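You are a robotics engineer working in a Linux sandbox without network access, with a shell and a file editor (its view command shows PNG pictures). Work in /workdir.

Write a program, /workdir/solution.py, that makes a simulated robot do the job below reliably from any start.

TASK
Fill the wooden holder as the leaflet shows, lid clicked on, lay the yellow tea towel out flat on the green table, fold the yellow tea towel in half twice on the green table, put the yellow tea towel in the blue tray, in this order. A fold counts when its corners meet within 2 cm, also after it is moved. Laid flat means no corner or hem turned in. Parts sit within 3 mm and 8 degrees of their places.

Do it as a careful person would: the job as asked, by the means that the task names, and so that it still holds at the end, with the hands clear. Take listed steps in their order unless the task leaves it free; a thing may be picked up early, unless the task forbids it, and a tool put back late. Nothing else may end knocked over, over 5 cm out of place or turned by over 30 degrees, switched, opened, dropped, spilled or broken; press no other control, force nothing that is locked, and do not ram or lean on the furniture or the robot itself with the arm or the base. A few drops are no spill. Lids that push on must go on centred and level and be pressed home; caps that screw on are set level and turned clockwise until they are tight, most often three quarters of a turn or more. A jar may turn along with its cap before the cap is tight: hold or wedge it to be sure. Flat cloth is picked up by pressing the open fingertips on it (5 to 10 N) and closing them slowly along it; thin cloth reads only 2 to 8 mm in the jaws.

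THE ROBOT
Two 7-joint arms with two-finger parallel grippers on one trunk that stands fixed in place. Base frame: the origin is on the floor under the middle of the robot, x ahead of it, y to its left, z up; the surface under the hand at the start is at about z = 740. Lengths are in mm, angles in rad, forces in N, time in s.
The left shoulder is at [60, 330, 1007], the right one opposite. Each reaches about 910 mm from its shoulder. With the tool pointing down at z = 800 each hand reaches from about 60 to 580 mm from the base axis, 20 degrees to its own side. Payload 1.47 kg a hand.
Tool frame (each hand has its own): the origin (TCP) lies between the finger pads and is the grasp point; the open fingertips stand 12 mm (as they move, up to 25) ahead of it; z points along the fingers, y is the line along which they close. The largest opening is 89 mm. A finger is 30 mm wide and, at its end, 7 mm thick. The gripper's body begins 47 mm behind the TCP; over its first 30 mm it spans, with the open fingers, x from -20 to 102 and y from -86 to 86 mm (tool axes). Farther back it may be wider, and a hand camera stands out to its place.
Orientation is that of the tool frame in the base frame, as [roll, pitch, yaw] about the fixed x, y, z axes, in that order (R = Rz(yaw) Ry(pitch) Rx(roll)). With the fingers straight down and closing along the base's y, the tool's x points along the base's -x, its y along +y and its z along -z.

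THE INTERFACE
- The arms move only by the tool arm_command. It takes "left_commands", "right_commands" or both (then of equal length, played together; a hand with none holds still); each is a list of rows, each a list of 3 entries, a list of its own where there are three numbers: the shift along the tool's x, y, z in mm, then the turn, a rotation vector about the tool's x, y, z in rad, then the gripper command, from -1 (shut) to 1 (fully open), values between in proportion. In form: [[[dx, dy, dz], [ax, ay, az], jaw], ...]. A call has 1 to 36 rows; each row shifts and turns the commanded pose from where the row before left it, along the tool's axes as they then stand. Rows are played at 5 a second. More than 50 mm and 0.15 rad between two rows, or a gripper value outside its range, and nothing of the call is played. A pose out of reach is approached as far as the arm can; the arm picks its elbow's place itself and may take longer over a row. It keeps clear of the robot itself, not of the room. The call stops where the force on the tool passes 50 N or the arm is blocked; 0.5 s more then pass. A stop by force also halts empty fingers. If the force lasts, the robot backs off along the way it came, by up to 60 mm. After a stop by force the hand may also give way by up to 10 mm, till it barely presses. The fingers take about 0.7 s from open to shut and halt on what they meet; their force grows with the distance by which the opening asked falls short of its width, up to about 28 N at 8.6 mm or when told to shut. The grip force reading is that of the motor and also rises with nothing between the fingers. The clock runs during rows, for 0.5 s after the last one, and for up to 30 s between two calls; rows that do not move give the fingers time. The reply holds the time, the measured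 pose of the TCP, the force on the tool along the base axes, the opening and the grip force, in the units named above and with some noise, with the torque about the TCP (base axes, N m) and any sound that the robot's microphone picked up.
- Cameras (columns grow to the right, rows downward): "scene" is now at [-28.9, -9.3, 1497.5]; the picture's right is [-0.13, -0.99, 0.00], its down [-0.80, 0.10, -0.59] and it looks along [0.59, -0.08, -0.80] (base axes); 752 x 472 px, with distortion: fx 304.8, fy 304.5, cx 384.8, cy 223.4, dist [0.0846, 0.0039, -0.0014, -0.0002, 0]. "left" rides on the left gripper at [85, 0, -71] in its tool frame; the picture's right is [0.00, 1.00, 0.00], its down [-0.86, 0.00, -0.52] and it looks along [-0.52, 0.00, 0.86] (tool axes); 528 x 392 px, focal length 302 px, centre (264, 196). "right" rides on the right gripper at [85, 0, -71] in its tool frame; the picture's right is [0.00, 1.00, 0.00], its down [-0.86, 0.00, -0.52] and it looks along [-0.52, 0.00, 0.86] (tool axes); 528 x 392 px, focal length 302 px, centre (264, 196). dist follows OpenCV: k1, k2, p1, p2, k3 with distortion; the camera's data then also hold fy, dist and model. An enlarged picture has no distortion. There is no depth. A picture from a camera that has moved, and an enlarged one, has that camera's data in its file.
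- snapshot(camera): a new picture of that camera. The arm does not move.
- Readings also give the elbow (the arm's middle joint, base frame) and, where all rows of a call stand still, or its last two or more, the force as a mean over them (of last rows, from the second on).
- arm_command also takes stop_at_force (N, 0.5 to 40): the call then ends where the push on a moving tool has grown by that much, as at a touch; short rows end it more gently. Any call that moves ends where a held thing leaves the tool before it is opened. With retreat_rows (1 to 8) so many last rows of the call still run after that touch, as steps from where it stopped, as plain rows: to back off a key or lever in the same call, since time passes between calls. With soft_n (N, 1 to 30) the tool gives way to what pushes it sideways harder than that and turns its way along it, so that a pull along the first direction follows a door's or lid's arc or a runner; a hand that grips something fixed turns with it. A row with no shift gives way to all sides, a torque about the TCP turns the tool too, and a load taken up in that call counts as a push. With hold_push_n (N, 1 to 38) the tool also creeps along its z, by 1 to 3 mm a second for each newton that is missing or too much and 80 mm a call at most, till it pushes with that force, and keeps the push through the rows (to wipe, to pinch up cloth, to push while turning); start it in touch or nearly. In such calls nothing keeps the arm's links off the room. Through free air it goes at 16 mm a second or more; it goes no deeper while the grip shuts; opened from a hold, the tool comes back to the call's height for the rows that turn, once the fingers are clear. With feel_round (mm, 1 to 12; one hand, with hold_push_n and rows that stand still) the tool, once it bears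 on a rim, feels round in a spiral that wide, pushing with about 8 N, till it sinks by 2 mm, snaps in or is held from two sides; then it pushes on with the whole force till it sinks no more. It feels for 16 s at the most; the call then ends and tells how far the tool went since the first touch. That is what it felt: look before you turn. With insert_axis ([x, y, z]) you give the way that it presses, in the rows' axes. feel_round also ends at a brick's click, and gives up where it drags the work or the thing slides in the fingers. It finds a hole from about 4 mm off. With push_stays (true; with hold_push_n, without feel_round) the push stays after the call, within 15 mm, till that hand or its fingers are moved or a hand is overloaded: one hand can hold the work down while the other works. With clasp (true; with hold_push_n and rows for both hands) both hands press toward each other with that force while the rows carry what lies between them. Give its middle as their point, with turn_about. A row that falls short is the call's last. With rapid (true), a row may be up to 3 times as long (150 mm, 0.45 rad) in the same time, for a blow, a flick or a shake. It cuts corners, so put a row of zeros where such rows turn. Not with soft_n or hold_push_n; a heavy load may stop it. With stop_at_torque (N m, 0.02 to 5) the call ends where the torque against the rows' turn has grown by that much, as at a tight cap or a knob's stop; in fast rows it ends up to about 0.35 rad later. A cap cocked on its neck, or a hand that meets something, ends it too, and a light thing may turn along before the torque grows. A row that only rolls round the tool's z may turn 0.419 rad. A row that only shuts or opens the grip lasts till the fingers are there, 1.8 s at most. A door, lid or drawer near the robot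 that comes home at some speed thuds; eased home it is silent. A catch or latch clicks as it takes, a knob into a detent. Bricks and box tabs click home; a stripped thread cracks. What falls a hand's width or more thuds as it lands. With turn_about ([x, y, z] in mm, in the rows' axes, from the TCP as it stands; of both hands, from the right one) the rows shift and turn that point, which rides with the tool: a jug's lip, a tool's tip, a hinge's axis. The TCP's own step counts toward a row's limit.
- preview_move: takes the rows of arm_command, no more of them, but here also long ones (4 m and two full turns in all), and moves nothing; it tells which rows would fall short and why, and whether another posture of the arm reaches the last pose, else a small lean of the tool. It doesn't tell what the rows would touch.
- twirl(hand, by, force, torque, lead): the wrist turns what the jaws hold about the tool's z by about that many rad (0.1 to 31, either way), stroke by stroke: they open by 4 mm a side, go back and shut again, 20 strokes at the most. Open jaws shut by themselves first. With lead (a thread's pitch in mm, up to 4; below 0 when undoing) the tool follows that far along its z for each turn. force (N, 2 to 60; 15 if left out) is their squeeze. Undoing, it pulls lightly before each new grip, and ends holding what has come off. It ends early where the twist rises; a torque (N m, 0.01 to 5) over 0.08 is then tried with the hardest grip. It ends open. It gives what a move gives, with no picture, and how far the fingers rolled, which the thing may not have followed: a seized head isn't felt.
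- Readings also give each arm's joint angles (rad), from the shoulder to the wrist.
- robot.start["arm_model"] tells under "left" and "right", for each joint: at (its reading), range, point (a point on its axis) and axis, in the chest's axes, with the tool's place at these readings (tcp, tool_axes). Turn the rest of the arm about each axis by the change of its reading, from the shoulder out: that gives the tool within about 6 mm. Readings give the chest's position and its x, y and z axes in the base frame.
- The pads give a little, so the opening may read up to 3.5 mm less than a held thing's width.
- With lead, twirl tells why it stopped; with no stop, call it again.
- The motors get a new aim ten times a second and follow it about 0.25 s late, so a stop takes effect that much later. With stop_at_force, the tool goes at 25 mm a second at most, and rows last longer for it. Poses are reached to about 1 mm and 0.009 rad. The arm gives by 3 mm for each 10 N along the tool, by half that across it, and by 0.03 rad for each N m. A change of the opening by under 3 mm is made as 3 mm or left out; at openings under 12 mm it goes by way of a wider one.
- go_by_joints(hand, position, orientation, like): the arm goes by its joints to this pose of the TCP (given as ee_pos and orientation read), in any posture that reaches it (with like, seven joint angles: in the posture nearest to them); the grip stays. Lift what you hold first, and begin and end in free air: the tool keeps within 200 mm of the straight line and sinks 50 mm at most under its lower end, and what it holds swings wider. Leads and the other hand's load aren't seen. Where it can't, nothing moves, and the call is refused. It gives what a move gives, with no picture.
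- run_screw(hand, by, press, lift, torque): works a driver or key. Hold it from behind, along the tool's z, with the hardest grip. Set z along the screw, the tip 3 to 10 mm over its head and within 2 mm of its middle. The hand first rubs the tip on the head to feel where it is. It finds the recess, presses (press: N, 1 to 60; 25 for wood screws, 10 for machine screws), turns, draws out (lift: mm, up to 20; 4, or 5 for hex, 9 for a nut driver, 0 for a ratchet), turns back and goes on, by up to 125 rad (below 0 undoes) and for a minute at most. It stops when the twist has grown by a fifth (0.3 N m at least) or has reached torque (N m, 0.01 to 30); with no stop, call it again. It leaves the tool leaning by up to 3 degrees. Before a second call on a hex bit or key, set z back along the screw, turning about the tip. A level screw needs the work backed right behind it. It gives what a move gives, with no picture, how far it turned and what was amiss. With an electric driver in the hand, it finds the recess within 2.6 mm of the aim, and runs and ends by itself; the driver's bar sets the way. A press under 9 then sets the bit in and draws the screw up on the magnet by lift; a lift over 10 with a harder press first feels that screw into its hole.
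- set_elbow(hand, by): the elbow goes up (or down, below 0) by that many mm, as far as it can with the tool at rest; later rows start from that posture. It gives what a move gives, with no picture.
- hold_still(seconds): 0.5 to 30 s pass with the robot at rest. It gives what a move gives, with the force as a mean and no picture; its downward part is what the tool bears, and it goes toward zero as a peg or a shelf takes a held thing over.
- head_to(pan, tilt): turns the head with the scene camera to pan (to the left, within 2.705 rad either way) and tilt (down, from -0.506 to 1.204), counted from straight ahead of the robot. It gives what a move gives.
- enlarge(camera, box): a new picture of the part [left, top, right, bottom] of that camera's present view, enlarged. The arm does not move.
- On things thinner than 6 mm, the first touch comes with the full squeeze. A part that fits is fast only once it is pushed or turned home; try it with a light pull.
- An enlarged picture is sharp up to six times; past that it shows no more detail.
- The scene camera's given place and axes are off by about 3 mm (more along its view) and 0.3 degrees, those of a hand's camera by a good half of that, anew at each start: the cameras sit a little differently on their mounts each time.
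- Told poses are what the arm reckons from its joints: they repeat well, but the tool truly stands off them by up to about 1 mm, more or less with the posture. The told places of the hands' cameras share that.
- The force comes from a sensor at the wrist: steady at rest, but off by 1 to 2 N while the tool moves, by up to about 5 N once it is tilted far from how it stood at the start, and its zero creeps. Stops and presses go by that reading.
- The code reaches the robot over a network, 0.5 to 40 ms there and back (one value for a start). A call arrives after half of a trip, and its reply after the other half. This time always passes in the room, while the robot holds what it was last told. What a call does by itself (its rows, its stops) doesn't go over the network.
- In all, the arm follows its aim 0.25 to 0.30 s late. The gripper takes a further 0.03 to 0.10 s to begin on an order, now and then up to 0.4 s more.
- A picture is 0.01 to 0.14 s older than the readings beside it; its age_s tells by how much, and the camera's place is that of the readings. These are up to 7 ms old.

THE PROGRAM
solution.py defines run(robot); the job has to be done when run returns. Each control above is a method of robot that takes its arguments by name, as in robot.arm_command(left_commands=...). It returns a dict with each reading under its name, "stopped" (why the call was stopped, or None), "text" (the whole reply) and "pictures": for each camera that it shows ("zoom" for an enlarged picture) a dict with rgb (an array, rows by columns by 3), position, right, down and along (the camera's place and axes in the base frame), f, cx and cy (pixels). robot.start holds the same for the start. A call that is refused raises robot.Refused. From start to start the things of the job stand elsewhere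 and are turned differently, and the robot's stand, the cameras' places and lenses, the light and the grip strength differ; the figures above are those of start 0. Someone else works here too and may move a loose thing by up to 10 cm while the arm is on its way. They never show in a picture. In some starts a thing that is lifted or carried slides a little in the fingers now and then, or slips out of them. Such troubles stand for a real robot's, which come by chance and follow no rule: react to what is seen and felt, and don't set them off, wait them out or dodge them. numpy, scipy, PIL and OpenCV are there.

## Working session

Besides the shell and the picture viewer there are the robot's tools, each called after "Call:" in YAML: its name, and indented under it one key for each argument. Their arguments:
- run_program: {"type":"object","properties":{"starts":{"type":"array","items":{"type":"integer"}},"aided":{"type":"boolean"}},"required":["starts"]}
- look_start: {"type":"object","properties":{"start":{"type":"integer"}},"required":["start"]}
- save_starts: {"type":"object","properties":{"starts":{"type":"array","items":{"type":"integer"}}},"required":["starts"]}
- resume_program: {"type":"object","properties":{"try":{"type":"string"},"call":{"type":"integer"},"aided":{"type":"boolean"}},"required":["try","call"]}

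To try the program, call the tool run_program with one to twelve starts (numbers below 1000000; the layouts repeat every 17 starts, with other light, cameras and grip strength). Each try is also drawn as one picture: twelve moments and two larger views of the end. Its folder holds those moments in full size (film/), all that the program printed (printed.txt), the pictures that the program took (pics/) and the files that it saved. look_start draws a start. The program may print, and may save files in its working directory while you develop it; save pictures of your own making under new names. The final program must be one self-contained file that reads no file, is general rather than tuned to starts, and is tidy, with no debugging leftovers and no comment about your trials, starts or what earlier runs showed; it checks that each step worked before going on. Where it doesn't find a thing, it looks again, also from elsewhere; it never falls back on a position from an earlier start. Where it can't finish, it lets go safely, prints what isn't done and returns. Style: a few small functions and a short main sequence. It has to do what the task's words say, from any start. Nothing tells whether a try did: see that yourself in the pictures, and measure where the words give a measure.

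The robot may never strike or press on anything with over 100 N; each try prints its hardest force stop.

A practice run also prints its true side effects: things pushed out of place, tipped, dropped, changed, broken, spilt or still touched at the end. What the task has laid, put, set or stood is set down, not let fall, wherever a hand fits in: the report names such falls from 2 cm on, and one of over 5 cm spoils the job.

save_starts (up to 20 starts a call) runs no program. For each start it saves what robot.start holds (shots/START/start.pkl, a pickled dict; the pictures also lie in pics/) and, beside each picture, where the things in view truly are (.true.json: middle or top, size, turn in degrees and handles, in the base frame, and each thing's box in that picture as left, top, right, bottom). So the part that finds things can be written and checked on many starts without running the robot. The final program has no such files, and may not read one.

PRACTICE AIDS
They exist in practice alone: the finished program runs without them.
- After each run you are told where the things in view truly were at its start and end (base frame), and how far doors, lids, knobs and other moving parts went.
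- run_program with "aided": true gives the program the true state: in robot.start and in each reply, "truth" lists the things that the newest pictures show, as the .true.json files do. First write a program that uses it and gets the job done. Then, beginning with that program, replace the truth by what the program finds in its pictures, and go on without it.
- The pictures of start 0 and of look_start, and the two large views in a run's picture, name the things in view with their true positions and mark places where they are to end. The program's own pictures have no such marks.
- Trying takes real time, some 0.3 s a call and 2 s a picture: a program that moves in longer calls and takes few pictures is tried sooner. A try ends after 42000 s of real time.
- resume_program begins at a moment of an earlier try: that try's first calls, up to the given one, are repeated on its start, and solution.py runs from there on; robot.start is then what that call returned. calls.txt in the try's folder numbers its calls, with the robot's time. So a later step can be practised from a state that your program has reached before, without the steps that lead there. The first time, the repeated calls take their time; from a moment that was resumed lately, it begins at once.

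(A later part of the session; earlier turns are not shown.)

```bash
cd /workdir; cat dev/m15.py; cat dev/m19.py; python3 dev/m15.py 6 033_start51 033_start52
```

```text
from m13 import *
# usage: m15.py run [first] [last] : sheet of observations
ims=[]
for a in sys.argv[2:]:
    run,*rng=a.split(':'); lo,hi=(int(rng[0]),int(rng[1])) if rng else (0,9999)
    for d in loadlog(run):
        if 'low' in d and lo<=d['n']<=hi:
            v=mkview(d); c=Cloth(v,d['low']-[30,0],d['high']); T=np.array(d['truth']['own_corners']) if d.get('truth') else None
            ims.append(draw_cloth(v,c,T,text=f"{run[9:]}:{d['n']}"))
sheet(ims,int(sys.argv[1]),k=0.62)
from off import *
# usage: m19.py cols width run:lo:hi[:tagprefix] ... : raw kept pictures
ims=[]
for a in sys.argv[3:]:
    run,lo,hi,*tag=a.split(':')
    for d in loadlog(run):
        if int(lo)<=d['n']<=int(hi) and 'rgb' in d and (not tag or any(d['tag'].startswith(t) for t in tag[0].split(','))):
            im=bgr(d['rgb'])
            if d['tag'].startswith('peek') and im.shape[1]>700: im=cv2.resize(im[40:400,150:630],None,fx=1.5,fy=1.5,interpolation=cv2.INTER_CUBIC)
            cv2.putText(im,f"{run[9:]}:{d['n']} {d['tag']}",(5,22),0,.7,(0,0,255),2); ims.append(im)
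mont(ims,'/workdir/view/m.png',int(sys.argv[1]),int(sys.argv[2]))
```

View /workdir/view/m.png

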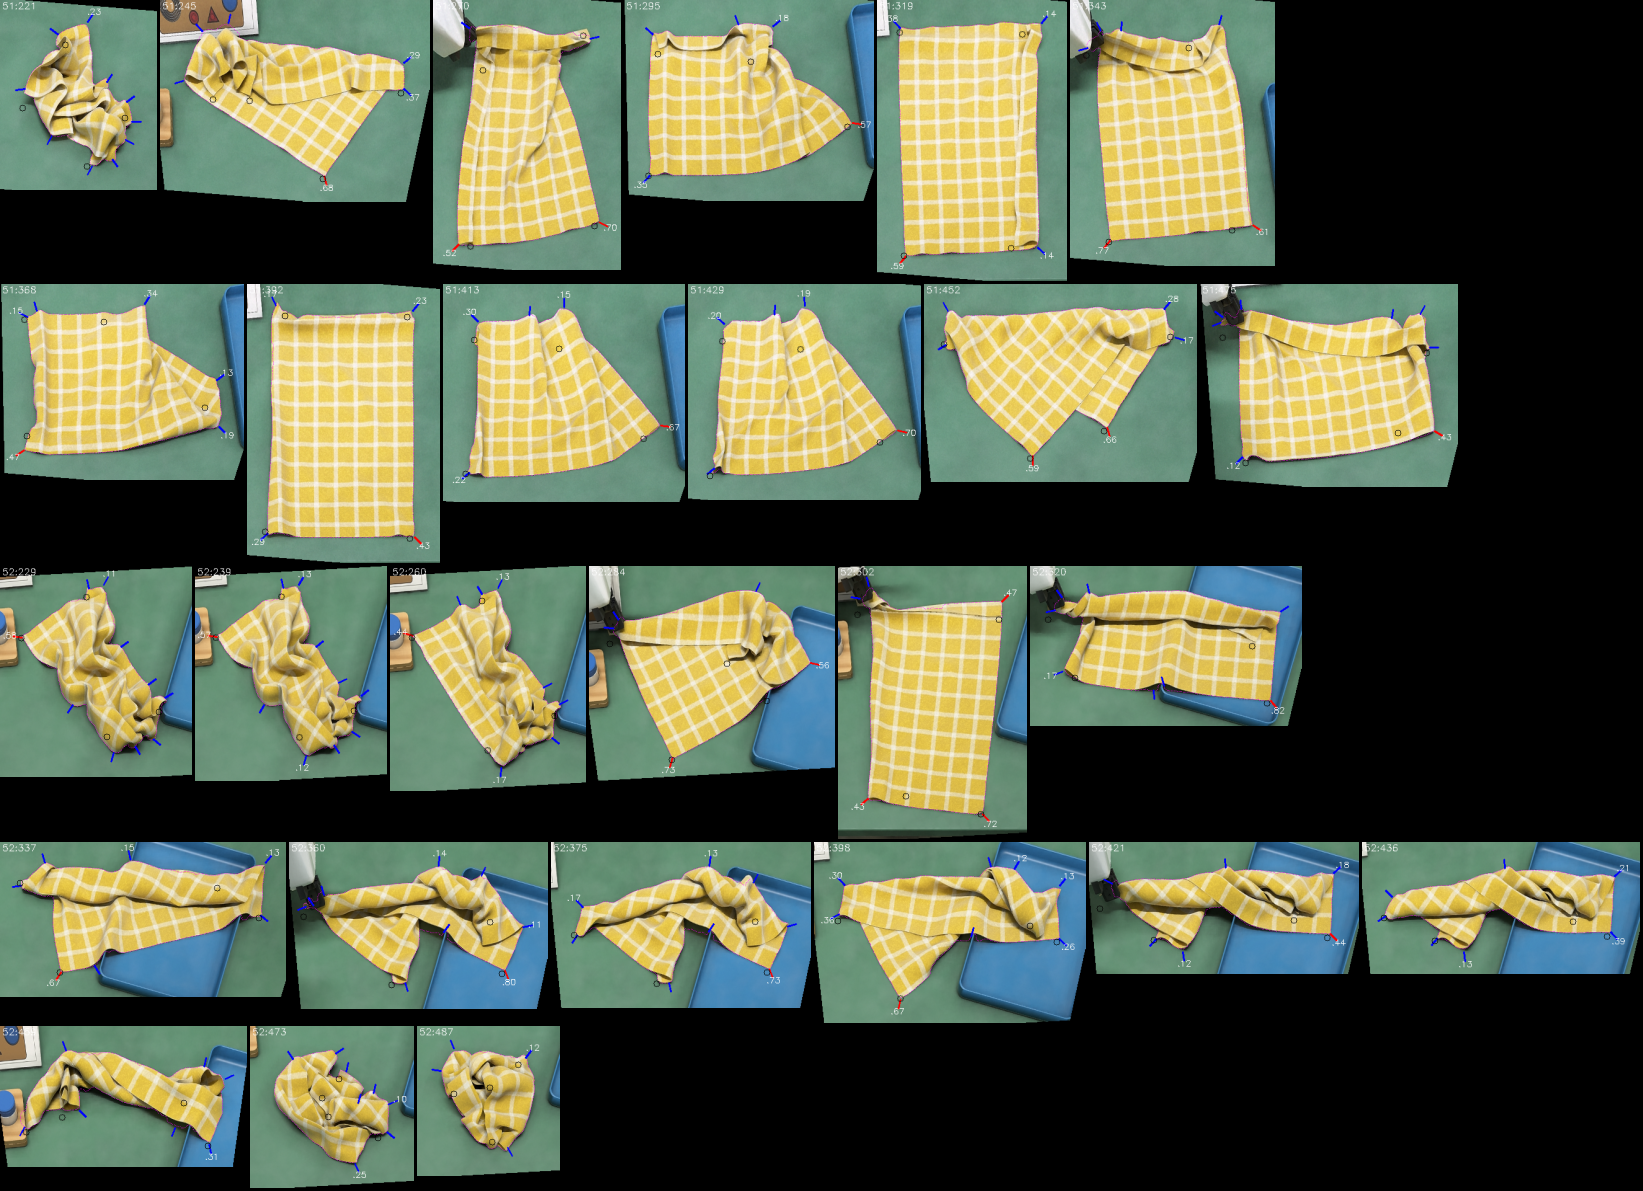

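```bash
cd /workdir; python3 dev/m15.py 7 033_start53 033_start56 033_start61
```

```text
(no output)
```

View /workdir/view/m.png

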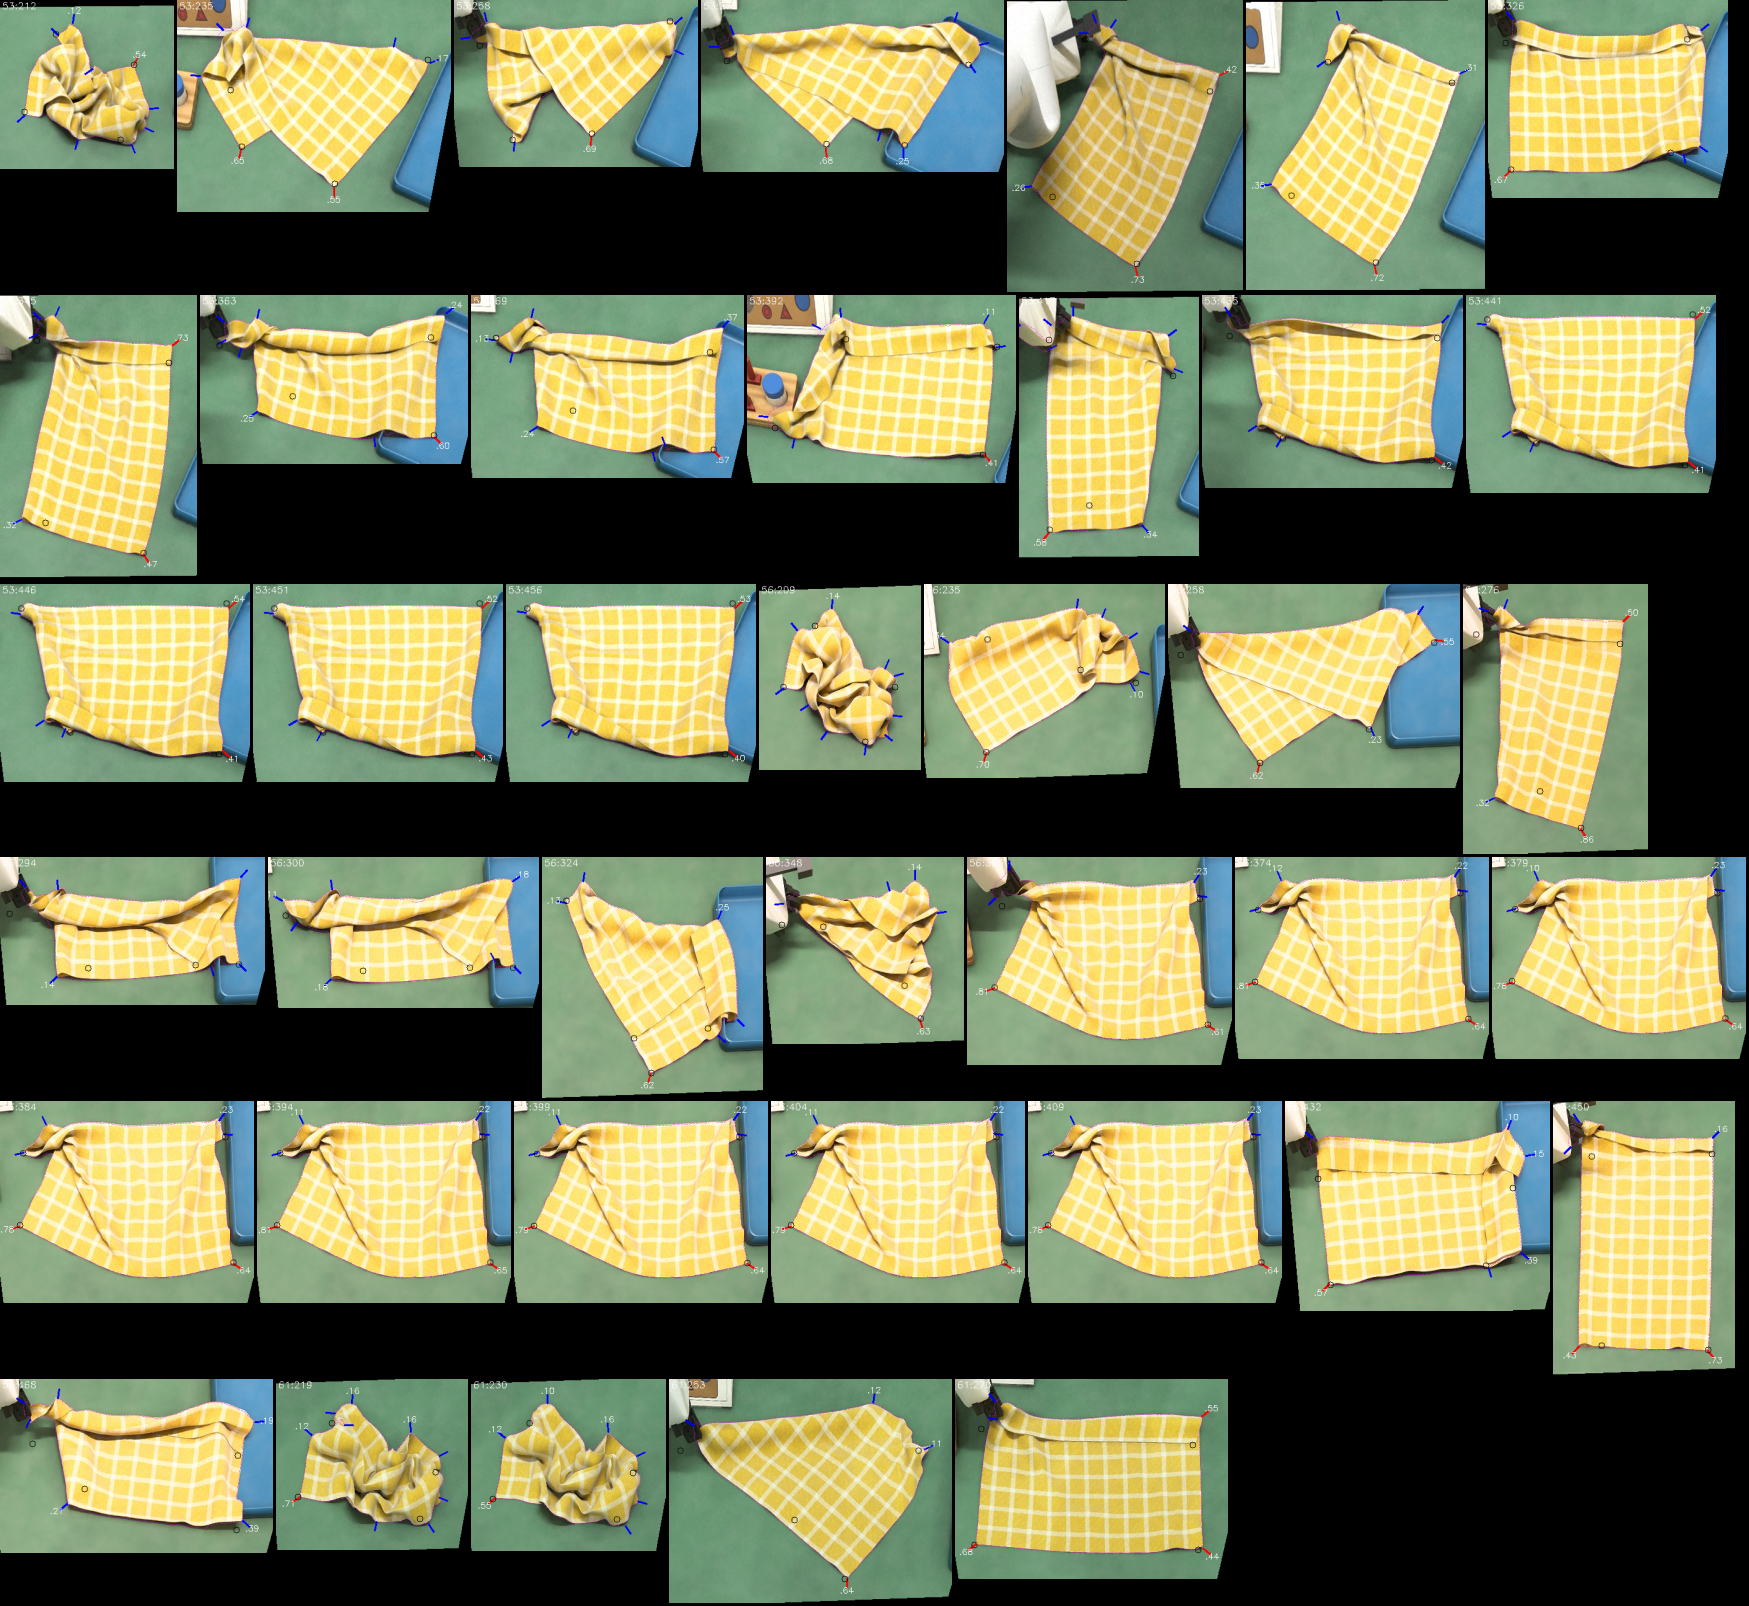

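```bash
cd /workdir; python3 dev/m15.py 7 033_start55:0:470 033_start58:0:380 033_start60:0:330 033_start62
```

```text
(no output)
```

View /workdir/view/m.png

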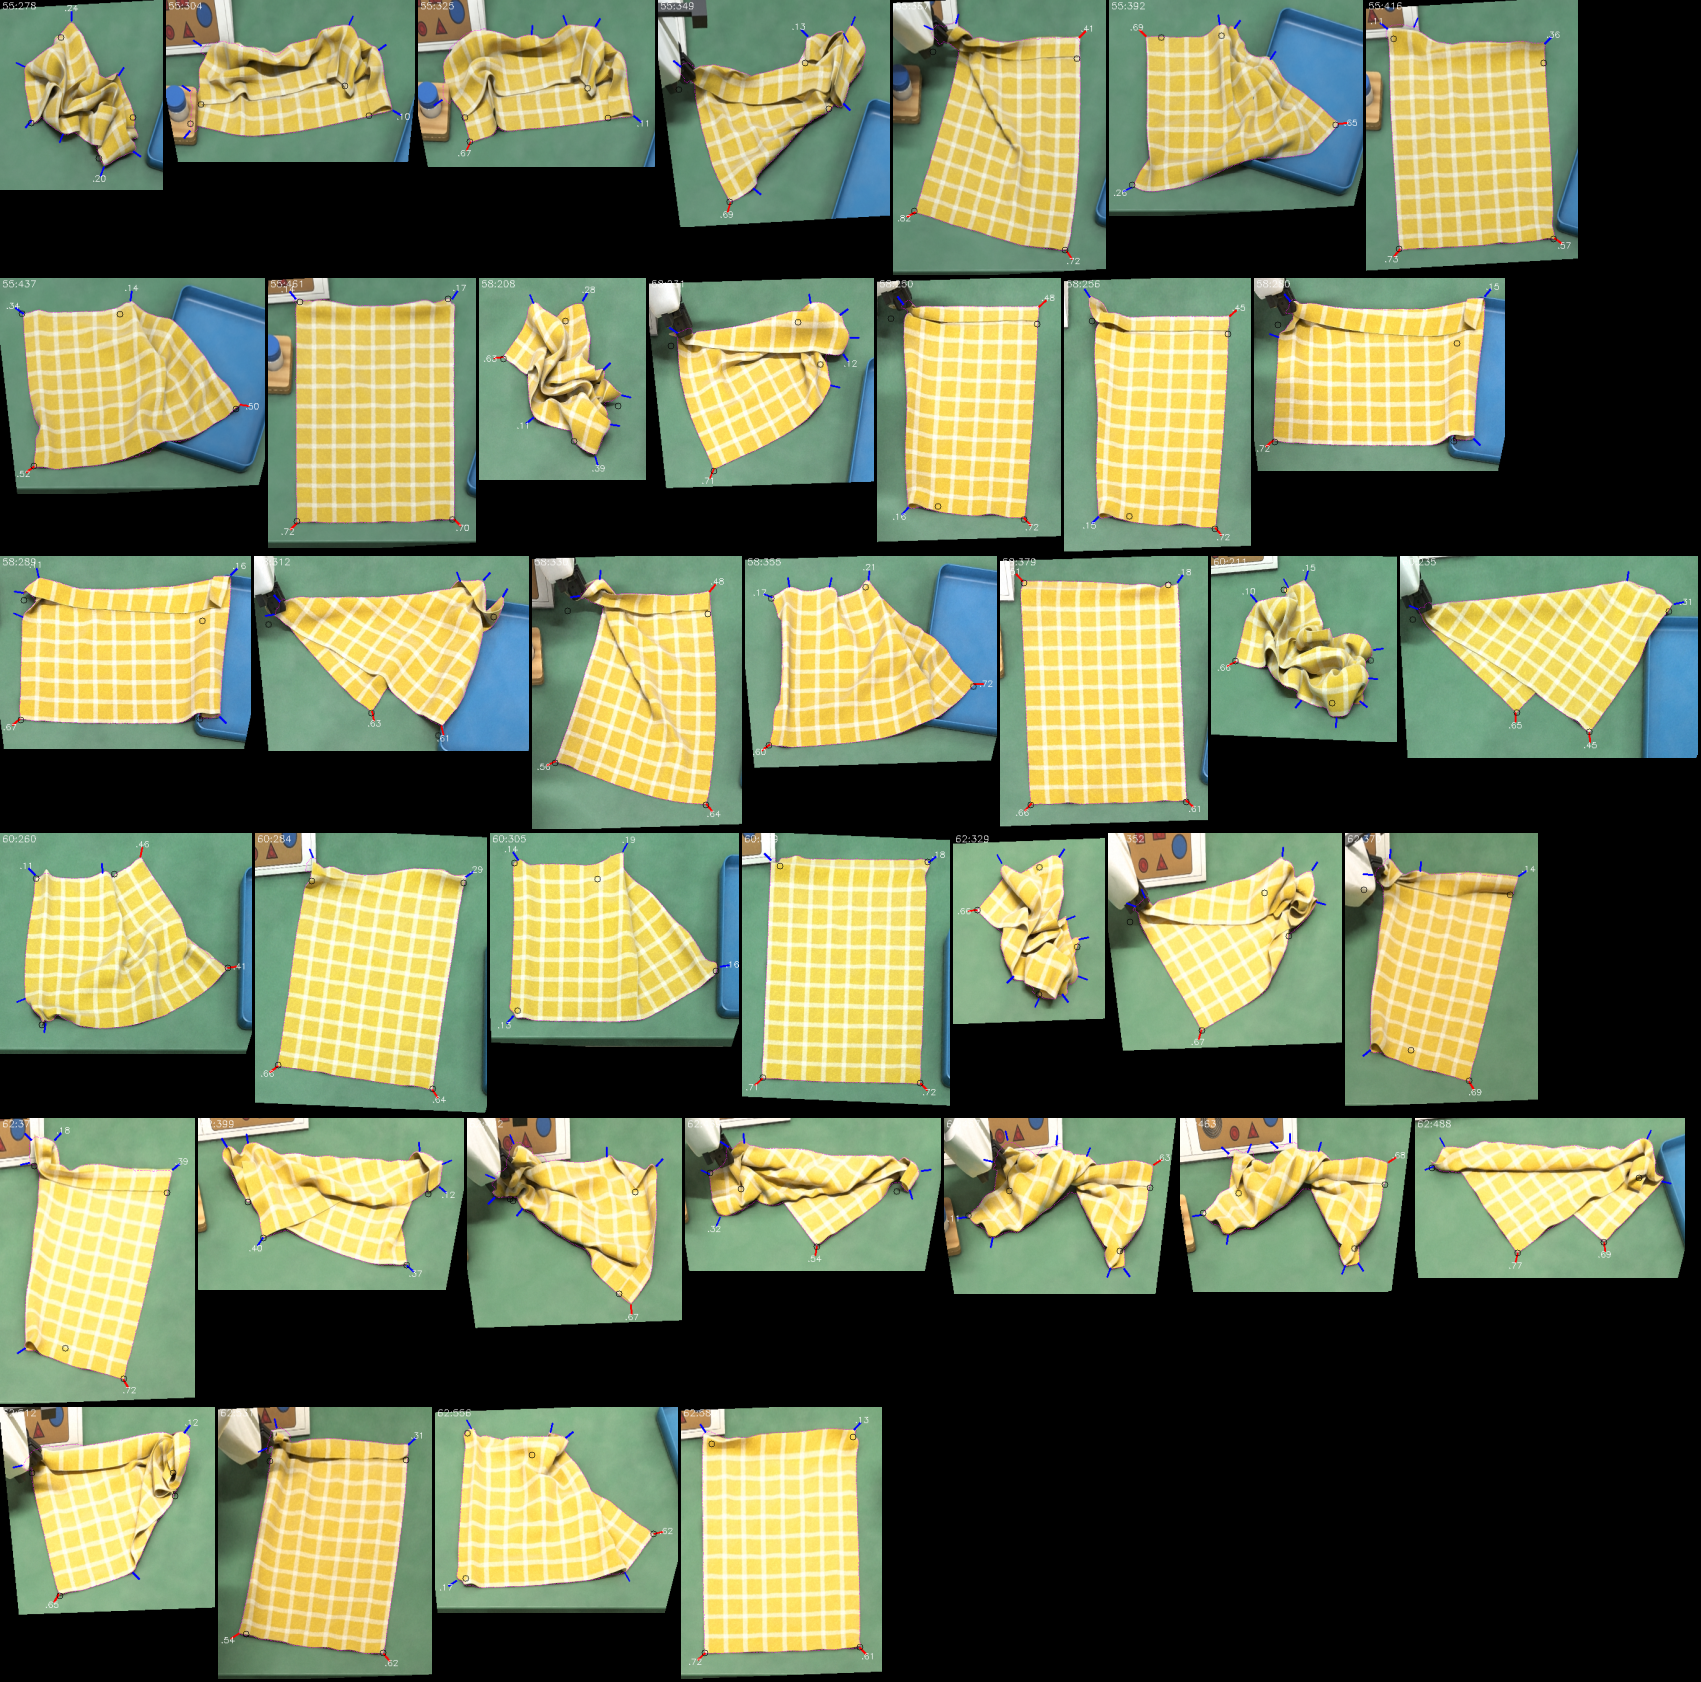

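```bash
cd /workdir; for s in 53 54 57 58 60 61; do echo == $s; grep -n -B3 "ASTRAY\|NOT REACHED" runs/033_start$s/notes.txt | grep -v "next?" | cut -c1-330 | head -24; done
```

```text
== 53
101-[293 478s] pinch right [585.24 104.11] 1.0 2.49 miss 24
102:[294 483s] ASTRAY 80.1 {'right': array([-36.24, -69.61,  16.  ,  -0.02,  -0.01,   0.  ])} head pan, tilt: [0.009, 0.897]
103:[295 485s] ASTRAY 115.25 {'right': array([-31.44, -60.91,  92.65,  -0.02,  -0.  ,   0.  ])} head pan, tilt: [0.009, 0.897]
104:[295 485s] NOT REACHED right [-31.44 -60.91 122.65  -0.02  -0.     0.  ] time: 484.8
--
111-left_joint angles: [-2.639, -1.29, 2.796, 0.916, 2.217, 0.431, -2.974]
112-left_elbow: [326.9, 203.2, 10
113-[295 485s]    release at [array([870.16,  33.16,  28.68])]
114:[297 488s] ASTRAY 49.0 {'left': array([ -0.1,   0.4, -49. ,  -0. ,  -0. ,   0. ])} head pan, tilt: [0.009, 0.897]
115:[298 489s] ASTRAY 79.7 {'left': array([ -0.1 ,  -0.4 , -79.7 ,   0.  ,   0.29,  -0.45])} head pan, tilt: [0.009, 0.897]
== 54
113-[347 556s] PINCHED left 56 0 8 ok [-0.1, 'T', 0.04] 4.4 [4.3] [4.3] [-0.26  0.    0.  ]
114-[348 558s] pinch right [ 555.35 -105.09] 0.15 -0.05 miss 45
115-[353 572s] PINCHED right 56 0 8 ok [3.8, 'T', -0.09] 4.4 [8.8] [8.5] [-0.05  0.    0.  ]
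116:[354 579s] ASTRAY 76.65 {'left': array([-28.95, -18.37, -68.56,   0.36,   0.07,   0.  ]), 'right': array([ 41.95,  -3.83, -58.06,   0.3 ,  -0.05,  -0.01])} head pan, tilt: [-0.084, 0.984]
== 57
69-[215 268s] PINCHED right 56 0 8 ok [5.5, 'T', -0.01] 2.9 [8.8] [6.4] [0.52 0.   0.  ]
70-[216 271s] pinch left [543.24 -36.99] 0.12 0.65 miss 89
71-[221 284s] PINCHED left 56 0 8 ok [2.6, 'T', 0.03] 4.4 [8.4] [3.2] [0.65 0.   0.  ]
72:[222 292s] ASTRAY 28.42 {'left': array([ 13.04,  -3.84, -22.9 ,  -0.09,  -0.03,   0.  ]), 'right': array([ -5.76,   1.29, -27.8 ,  -0.11,   0.05,  -0.  ])} head pan, tilt: [-0.072, 0.995]
== 58
93-[280 420s] OBSERVE area 113 [400. 278. 387. 283.] [0.72, 0.15, 0.09, 0.06, 0.03] [[433, 123, 744], [670, 117, 773], [632, -245, 784], [434, -239, 745]] open 0.72 top 790.0 sides [239. 364. 202. 362.] diag [420. 428.]
95-[280 420s] pinch right [457.09  94.05] 1.0 3.06 miss 27
96:[281 424s] ASTRAY 27.1 {'right': array([-10.59, -23.75,   7.6 ,  -0.02,  -0.  ,   0.  ])} head pan, tilt: [0.031, 0.948]
97:[282 425s] ASTRAY 96.25 {'right': array([-10.09, -23.25,  92.85,  -0.02,  -0.  ,   0.  ])} head pan, tilt: [0.031, 0.948]
98:[282 425s] NOT REACHED right [-10.09 -23.25 122.85  -0.02  -0.     0.  ] time: 425.0
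== 60
123-[393 679s] RIDGE g78u14 seen [122. 113.] [126.5 102.5] true [ 116. -101. -112.  102.] w 5.3 6.0
124-[395 684s]    release at [array([666.53, -22.56,  -9.1 ]), array([512.02, -41.29,   0.96])]
125-[398 686s]    width 233.75
126:[399 688s] ASTRAY 32.93 {'right': array([-0.02,  0.39, -0.16,  0.  ,  0.  , -0.  ]), 'left': array([-5.  , 31.46,  8.35, -0.  ,  0.01, -0.  ])} head pan, tilt: [-0.044, 0.869]
--
130-[418 711s] RIDGE g54u14 seen [106.5 100. ] [121.5  85. ] true [  95.  -81. -101.   82.] w 4.3 4.3
131-[420 716s]    release at [array([667.37, -26.49,  -1.8 ]), array([514.48, -48.49,   2.14])]
132-[423 718s]    width 254.22
133:[424 719s] ASTRAY 52.43 {'right': array([-4.68, 41.13, 12.03,  0.  ,  0.01, -0.  ]), 'left': array([-8.55, 50.  , 13.26,  0.  ,  0.  , -0.  ])} head pan, tilt: [-0.044, 0.869]
--
143-[466 784s] RIDGE g78u24 seen [126.5 118. ] [129.  102.5] true [ 119. -108. -117.  106.] w 11.5 6.5
144-[468 790s]    release at [array([660.45,   8.47,  -9.1 ]), array([507.94, -16.49,  -5.55])]
145-[471 792s]    width 299.29
146:[472 794s] ASTRAY 36.29 {'right': array([ 0.8 ,  1.61, -0.06,  0.01,  0.  ,  0.01]), 'left': array([-8.02, 34.75,  6.75, -0.  , -0.  ,  0.  ])} head pan, tilt: [-0.044, 0.869]
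== 61
91-[275 409s] PINCHED right 40 0 8 ok [1.9, 'T', -0.04] 8.9 [2.4] [2.4] [-0.09  0.    0.  ]
92-[280 421s]   stretched 249.81 [[559, -22, 856], [554, -142, 806], [542, -188, 1198], [550, 113, 1228]] open 0.09 top 1228.0 sides [130. 395. 303. 396.] diag [381. 493.]
93-[280 421s] place [ 668.19 -235.  ] 0.0 25.0
94:[282 434s] ASTRAY 27.86 {'left': array([-24.5 ,   0.67,  13.25,   0.  ,  -0.  ,  -0.01]), 'right': array([-13.5 ,  -1.11,   8.01,  -0.  ,  -0.08,  -0.01])} head pan, tilt: [0.035, 0.855]
```

```bash
cd /workdir; for s in 55 58 60; do echo == $s; awk '/STAGE 0/{f=1} f' runs/033_start$s/notes.txt | grep -v "band\|side \|release at\|place" | cut -c1-260; done
```

```text
== 55
[461 815s] STAGE 0
[473 844s] PINCHED left+right 36 0 8 ok [3.2, 2.2, 'T', 0.06, 0.03] 8.8 [2.4, 2.9] [2.4, 2.9] [-1.56  0.    0.  ] [1.58 0.   0.  ]
[475 849s]   draped 267.68 [[684, -113, 780], [678, 198, 777], [680, 197, 782], [688, -115, 780]] open 0.07 top 1007.0 sides [311.   5. 312.   4.] diag [310. 313.]
[485 870s] FOLD1 area 76 [314. 232. 316. 234.] [0.83, 0.83, 0.78, 0.75] [[437, -86, 747], [502, 221, 745], [509, 220, 743], [436, -87, 741]] open 0.5 top 756.0 sides [314.   7. 316.   6.] diag [314. 315.]
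[488 879s] BEFORE [ 157. -157. -158.  158.]
[496 897s] PINCHED left+right 66 14 8 ok [2.8, 2.1, 'T', -0.09, 0.06] 10.5 [4.3, 4.0] [4.3, 4.0] [-0.22  0.24 -0.05] [-0.22  0.05 -0.01]
[500 898s] RIDGE g66u14 seen [119.  119.5] [122.  120.5] true [ 116. -116. -116.  117.] w 4.3 4.0
[505 911s]    width 313.74
[507 914s] BEFORE [ 157. -157. -157.  157.]
[515 927s] PINCHED left+right 78 14 8 ok [3.1, 2.3, 'T', -0.15, 0.02] 6.1 [4.8, 4.0] [4.8, 4.0] [-0.23  0.24 -0.06] [-0.23  0.05 -0.01]
[519 928s] RIDGE g78u14 seen [118.  120.5] [105. 102.] true [ 118. -119. -119.  119.] w 4.8 4.0
[524 942s]    width 313.87
[524 942s] STAGE 1
[530 948s] FOLD1 area 72 [316. 226. 295. 228.] [0.8, 0.77, 0.77, 0.73, 0.04] [[443, -87, 747], [512, 219, 745], [517, 217, 743], [442, -88, 741]] open 0.5 top 757.0 sides [314.   6. 314.   6.] diag [313. 315.]
[544 977s] PINCHED left+right 78 14 8 ok [3.0, 2.7, 'T', 0.07, -0.1] 9.4 [6.0, 12.0] [6.0, 12.0] [-0.24  0.24 -0.06] [-0.24  0.    0.  ]
[548 978s] RIDGE real seen [118.5 122. ] [111. 122.] true [ 118. -117. -118.  118.] w 6.0 12.0
[550 981s]   draped 166.14 [[480, 52, 788], [476, 67, 785], [478, 66, 784], [485, 57, 783]] open 0.06 top 945.0 sides [16.  2. 11.  9.] diag [15. 14.]
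[553 990s]   folded 166.14 5.2 11.5 [[603, 109, 741], [599, 126, 745], [602, 127, 743], [608, 111, 742]] open 0.25 top 785.0 sides [18.  4. 17.  5.] diag [18. 18.]
[561 1000s] FOLD2 area 38 [156. 238. 156. 227.] [0.82, 0.57, 0.11, 0.1] [[604, 110, 741], [600, 128, 745], [603, 128, 743], [608, 112, 742]] open 0.27 top 762.0 sides [19.  4. 17.  5.] diag [18. 18.]
[561 1000s] CARRY ridge
[569 1021s] PINCHED right 60 16 8 ok [13.4, 'T', -0.07] 10.2 [6.5] [3.6] [1.3 0.  0. ]
[578 1032s] FOLD2 area 38 [158. 215. 167. 220.] [0.77, 0.24, 0.22, 0.08] [[583, 73, 741], [581, 87, 748], [583, 90, 745], [587, 79, 743]] open 0.27 top 761.0 sides [16.  5. 12.  7.] diag [17. 11.]
[578 1032s] CARRY 0.0
[584 1045s] PINCHED right 78 0 8 ok [4.0, 'T', -0.05] 2.7 [4.0] [4.0] [-0.27  0.    0.  ]
[584 1045s] LOST
[590 1052s] FOLD2 area 35 [158. 198. 163. 215.] [0.8, 0.42, 0.12, 0.11, 0.05] [[589, 88, 741], [582, 95, 748], [585, 99, 746], [594, 95, 742]] open 0.25 top 775.0 sides [12.  5. 11.  9.] diag [13. 13.]
[590 1052s] CARRY 0.03
[590 1052s] tray [ 615.5  -295.83] -0.31 {'name': 'tray', 'top': [620.0, -292.0, 744.0], 'size': [229.0, 299.0], 'yaw': -108.0}
[596 1065s] PINCHED right 78 0 8 ok [2.9, 'T', -0.07] 2.8 [6.8] [6.0] [-0.26  0.01  0.02]
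[596 1065s] LOST
[602 1072s] FOLD2 area 35 [159. 200. 164. 218.] [0.83, 0.42, 0.14, 0.09, 0.04] [[599, 105, 741], [593, 111, 749], [594, 115, 745], [605, 111, 741]] open 0.25 top 782.0 sides [12.  6. 12.  8.] diag [12. 14.]
[602 1072s] real 4093.44
== 58
[379 660s] STAGE 0
[391 686s] PINCHED left+right 36 0 8 ok [2.6, 2.2, 'T', -0.05, -0.01] 3.3 [2.3, 2.3] [2.3, 2.3] [-1.57  0.    0.  ] [1.57 0.   0.  ]
[393 691s]   draped 263.56 [[592, -196, 780], [582, 119, 779], [593, 125, 781], [603, -182, 782]] open 0.06 top 1007.0 sides [315.  13. 307.  18.] diag [321. 302.]
[403 709s] FOLD1 area 73 [318. 223. 312. 225.] [0.8, 0.8, 0.76, 0.67] [[339, -125, 747], [401, 183, 743], [403, 188, 741], [342, -121, 741]] open 0.51 top 748.0 sides [314.   6. 315.   8.] diag [320. 310.]
[406 717s] BEFORE [ 160. -155. -160.  155.]
[414 735s] PINCHED left+right 78 14 8 ok [2.6, 2.7, 'T', -0.1, 0.08] 10.0 [4.9, 4.6] [4.9, 4.6] [-0.2   0.25 -0.05] [-0.2  0.   0. ]
[418 736s] RIDGE g78u14 seen [122.5 133.5] [118.5 116. ] true [ 120. -122. -132.  115.] w 4.9 4.6
[423 744s]    width 310.45
[425 747s] BEFORE [ 158. -152. -158.  152.]
[431 763s] PINCHED left+right 54 0 8 ok [3.0, 2.4, 'T', -0.18, 0.02] 8.9 [4.2, 5.7] [4.2, 5.3] [-0.22  0.24 -0.05] [-0.22  0.    0.  ]
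[435 764s] RIDGE g54u0 seen [118. 130.] [119.  130.5] true [ 113. -113. -122.  112.] w 4.2 5.3
[440 776s]    width 303.79
[446 785s]    smoothed 307.96
[448 788s] BEFORE [ 154. -150. -158.  154.]
[456 807s] PINCHED left+right 66 14 8 ok [2.4, 2.5, 'T', -0.18, 0.03] 11.1 [4.6, 4.9] [4.6, 4.9] [-0.18  0.25 -0.04] [-0.18  0.    0.  ]
[460 808s] RIDGE g66u14 seen [121.5 133. ] [119. 117.] true [ 118. -121. -131.  115.] w 4.6 4.9
[465 815s]    width 310.02
[467 818s] BEFORE [ 158. -150. -161.  152.]
[475 832s] PINCHED left+right 54 14 8 ok [2.0, 2.3, 'T', -0.22, 0.03] 6.2 [8.4, 6.5] [8.0, 4.9] [-0.21  0.24 -0.05] [-0.21  0.    0.  ]
[479 832s] RIDGE g54u14 seen [135. 137.] [119.5 133. ] true [ 135. -119. -133.  131.] w 8.0 4.9
[484 840s]    width 305.71
[490 848s]    smoothed 309.62
[492 851s] BEFORE [ 158. -149. -162.  153.]
[500 865s] PINCHED left+right 78 24 8 ok [2.7, 2.5, 'T', -0.03, 0.02] 5.9 [8.4, 12.2] [8.4, 12.2] [-0.1   0.25 -0.02] [-0.1  0.   0. ]
[504 866s] RIDGE g78u24 seen [120. 134.] [105. 121.] true [ 120. -112. -132.  116.] w 8.4 12.2
[509 879s]    width 309.02
[509 879s] STAGE 1
[515 886s] FOLD1 area 71 [318. 222. 290. 223.] [0.83, 0.73, 0.62, 0.5, 0.04] [[372, -129, 750], [389, 173, 743], [396, 190, 741], [372, -125, 741]] open 0.49 top 761.0 sides [303.  18. 316.  10.] diag [320. 298.]
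[529 915s] PINCHED left+right 78 14 8 ok [2.8, 3.0, 'T', -0.14, -0.05] 7.1 [12.5, 12.5] [12.5, 12.5] [-0.07  0.25 -0.02] [-0.07  0.    0.  ]
[533 916s] RIDGE real seen [124. 132.] [107. 120.] true [ 124. -114. -130.  119.] w 12.5 12.5
[535 919s]   draped 160.82 [[387, 10, 785], [387, 38, 786], [387, 27, 771], [394, 25, 787]] open 0.06 top 945.0 sides [28. 19. 18. 17.] diag [22. 15.]
[538 928s]   folded 160.82 5.3 12.2 [[485, 72, 741], [485, 81, 746], [494, 93, 741], [493, 76, 742]] open 0.25 top 785.0 sides [10. 16. 17.  9.] diag [23. 10.]
[546 939s] FOLD2 area 39 [162. 233. 160. 226.] [0.75, 0.4, 0.22, 0.13] [[485, 73, 741], [486, 82, 746], [495, 94, 741], [494, 77, 742]] open 0.27 top 758.0 sides [10. 16. 17. 10.] diag [23. 10.]
[546 939s] CARRY 0.03
[552 952s] PINCHED right 78 0 8 ok [2.5, 'T', -0.0] 2.7 [3.4] [3.4] [-0.22  0.01  0.02]
[552 952s] LOST
[558 959s] FOLD2 area 37 [162. 217. 162. 230.] [0.81, 0.39, 0.26, 0.19] [[496, 88, 741], [498, 98, 747], [506, 110, 741], [504, 93, 742]] open 0.26 top 774.0 sides [12. 16. 17.  9.] diag [24.  9.]
[558 959s] CARRY 0.0
[564 972s] PINCHED right 78 0 8 ok [4.0, 'T', 0.01] 2.8 [4.9] [4.6] [-0.28  0.    0.  ]
[564 972s] LOST
[570 979s] FOLD2 area 35 [164. 201. 161. 230.] [0.67, 0.38, 0.26, 0.16] [[500, 100, 741], [504, 109, 747], [511, 121, 741], [509, 104, 742]] open 0.25 top 789.0 sides [12. 15. 17. 10.] diag [24.  9.]
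[570 979s] CARRY ridge
[570 979s] tray [ 533.87 -361.42] -0.16 {'name': 'tray', 'top': [534.0, -362.0, 744.0], 'size': [229.0, 299.0], 'yaw': -99.0}
[578 1000s] PINCHED right 60 16 8 ok [4.6, 'T', -0.09] 10.0 [7.6] [5.7] [1.24 0.   0.  ]
[580 1003s]   turned [[471, -91, 741], [472, -86, 747], [474, -72, 741], [478, -86, 742]] open 0.22 top 794.0 sides [ 8. 15. 15.  9.] diag [19.  8.]
[583 1008s]   in the tray [[465, -287, 745], [464, -281, 751], [465, -270, 745], [467, -286, 746]] open 0.19 top 798.0 sides [ 9. 13. 16.  2.] diag [17.  8.]
[592 1018s] TRAY area 29 [162. 179. 159. 160.] [0.74, 0.45, 0.42, 0.37, 0.09] [[465, -288, 745], [463, -277, 750], [467, -268, 745], [467, -285, 746]] open 0.2 top 789.0 sides [12. 11. 17.  4.] diag [20. 10.]
[592 1018s] real 4139.98
== 60
[329 563s] STAGE 0
[341 588s] PINCHED left+right 36 0 8 ok [2.2, 2.4, 'T', -0.03, 0.02] 3.8 [2.4, 2.9] [2.4, 2.4] [-1.6  -0.01 -0.2 ] [1.54 0.   0.  ]
[343 592s]   draped 261.91 [[705, 3, 780], [697, -312, 780], [698, -314, 782], [700, -10, 791]] open 0.05 top 1007.0 sides [315.   3. 304.  18.] diag [317. 302.]
[353 612s] FOLD1 area 73 [317. 225. 313. 220.] [0.81, 0.8, 0.68, 0.31] [[439, 96, 748], [497, -212, 743], [500, -215, 743], [451, 84, 749]] open 0.51 top 753.0 sides [313.   4. 303.  17.] diag [317. 300.]
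[356 621s] BEFORE [ 161. -152. -156.  147.]
[364 638s] PINCHED right+left 66 14 8 ok [2.6, 2.7, 'T', 0.06, -0.03] 10.6 [4.8, 3.6] [4.3, 3.6] [0.17 0.25 0.04] [0.17 0.   0.  ]
[368 640s] RIDGE g66u14 seen [127.5 121. ] [133. 118.] true [ 119. -116. -119.  106.] w 4.3 3.6
[373 648s]    width 302.79
[379 657s]    smoothed 306.56
[381 660s] BEFORE [ 160. -152. -155.  147.]
[389 678s] PINCHED right+left 78 14 8 ok [2.7, 3.0, 'T', -0.01, 0.02] 10.1 [5.3, 7.2] [5.3, 6.0] [0.13 0.25 0.03] [0.13 0.   0.  ]
[393 679s] RIDGE g78u14 seen [122. 113.] [126.5 102.5] true [ 116. -101. -112.  102.] w 5.3 6.0
[398 686s]    width 233.75
[399 688s] ASTRAY 32.93 {'right': array([-0.02,  0.39, -0.16,  0.  ,  0.  , -0.  ]), 'left': array([-5.  , 31.46,  8.35, -0.  ,  0.01, -0.  ])} head pan, tilt: [-0.044, 0.869]
[404 694s]    smoothed 252.98
[406 696s] BEFORE [ 134. -121. -132.  119.]
[414 710s] PINCHED right+left 54 14 8 ok [2.7, 2.6, 'T', 0.01, 0.03] 6.8 [4.3, 4.8] [4.3, 4.3] [0.16 0.25 0.04] [0.16 0.   0.  ]
[418 711s] RIDGE g54u14 seen [106.5 100. ] [121.5  85. ] true [  95.  -81. -101.   82.] w 4.3 4.3
[423 718s]    width 254.22
[424 719s] ASTRAY 52.43 {'right': array([-4.68, 41.13, 12.03,  0.  ,  0.01, -0.  ]), 'left': array([-8.55, 50.  , 13.26,  0.  ,  0.  , -0.  ])} head pan, tilt: [-0.044, 0.869]
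[429 728s]    smoothed 266.51
[431 730s] BEFORE [ 140. -125. -141.  126.]
[437 740s] PINCHED right+left 78 0 8 ok [2.4, 3.0, 'T', 0.12, -0.04] 2.9 [4.8, 7.9] [4.3, 6.0] [0.19 0.25 0.05] [0.19 0.   0.  ]
[441 741s] RIDGE g78u0 seen [105.5  98.5] [102.   76.5] true [  99.  -86. -100.   85.] w 4.3 6.0
[446 755s]    width 274.5
[452 763s]    smoothed 301.61
[454 766s] BEFORE [ 157. -146. -156.  144.]
[462 783s] PINCHED right+left 78 24 8 ok [3.1, 2.6, 'T', 0.04, -0.0] 9.2 [11.5, 7.2] [11.5, 6.5] [0.17 0.25 0.04] [0.17 0.   0.  ]
[466 784s] RIDGE g78u24 seen [126.5 118. ] [129.  102.5] true [ 119. -108. -117.  106.] w 11.5 6.5
[471 792s]    width 299.29
[472 794s] ASTRAY 36.29 {'right': array([ 0.8 ,  1.61, -0.06,  0.01,  0.  ,  0.01]), 'left': array([-8.02, 34.75,  6.75, -0.  , -0.  ,  0.  ])} head pan, tilt: [-0.044, 0.869]
[477 800s]    smoothed 303.89
[477 800s] STAGE 1
[483 808s] FOLD1 area 72 [314. 224. 305. 222.] [0.75, 0.75, 0.69, 0.34, 0.04] [[440, 132, 742], [494, -170, 743], [497, -178, 743], [454, 120, 746]] open 0.5 top 754.0 sides [307.   9. 301.  19.] diag [315. 293.]
[497 835s] PINCHED right+left 78 14 8 ok [3.5, 2.9, 'T', -0.01, 0.01] 5.1 [4.8, 4.3] [4.8, 4.3] [0.19 0.25 0.05] [0.19 0.   0.  ]
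[501 836s] RIDGE real seen [122.5 111. ] [119.5 117.5] true [ 115.  -95. -105.  102.] w 4.8 4.3
[503 839s]   draped 163.04 [[466, -17, 790], [464, -39, 804], [461, -38, 799], [476, -12, 796]] open 0.07 top 945.0 sides [26.  6. 30. 13.] diag [23. 31.]
[506 847s]   folded 163.04 4.3 4.8 [[472, -3, 755], [468, -32, 742], [469, -18, 741], [478, -8, 751]] open 0.24 top 788.0 sides [32. 14. 17.  9.] diag [21. 28.]
[514 856s] FOLD2 area 38 [147. 222. 158. 231.] [0.71, 0.24, 0.09, 0.06] [[472, -3, 755], [469, -32, 742], [470, -18, 741], [478, -7, 751]] open 0.26 top 772.0 sides [32. 14. 17.  8.] diag [21. 28.]
[514 856s] CARRY 0.0
[520 868s] PINCHED right 78 0 8 ok [4.1, 'T', 0.02] 2.7 [4.8] [4.3] [0.27 0.   0.  ]
[520 868s] LOST
[526 874s] FOLD2 area 36 [154. 207. 156. 237.] [0.58, 0.34, 0.18, 0.11] [[466, 1, 755], [462, -25, 741], [462, -10, 741], [472, 0, 752]] open 0.25 top 779.0 sides [30. 15. 18.  7.] diag [18. 29.]
[526 874s] CARRY 0.03
[532 888s] PINCHED right 78 0 8 ok [3.6, 'T', 0.0] 2.7 [11.5] [10.1] [ 0.37 -0.01  0.02]
[539 895s] FOLD2 area 38 [160. 214. 158. 227.] [0.65, 0.45, 0.13, 0.1] [[466, -7, 747], [454, -27, 741], [453, -11, 741], [462, 0, 752]] open 0.25 top 778.0 sides [24. 16. 18.  9.] diag [15. 30.]
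[539 895s] CARRY ridge
[539 895s] tray [ 599.78 -464.  ] 0.0 {'name': 'tray', 'top': [605.0, -466.0, 744.0], 'size': [229.0, 299.0], 'yaw': -91.0}
[547 915s] PINCHED right 60 16 8 ok [7.4, 'T', -0.07] 9.6 [6.7] [2.4] [-1.08  0.    0.  ]
[549 919s]   turned [[574, -159, 747], [514, -143, 741], [523, -130, 741], [536, -130, 752]] open 0.26 top 780.0 sides [62. 16. 17. 48.] diag [59. 28.]
[552 924s]   in the tray [[579, -382, 755], [508, -346, 771], [516, -333, 774], [531, -339, 785]] open 0.26 top 785.0 sides [81. 16. 20. 71.] diag [82. 28.]
[561 940s] TRAY area 37 [128. 200. 153. 215.] [0.22, 0.14, 0.06, 0.04] [[590, -386, 754], [508, -346, 771], [516, -333, 775], [532, -339, 785]] open 0.27 top 785.0 sides [93. 16. 20. 81.] diag [93. 29.]
[561 940s] real 3549.39
```

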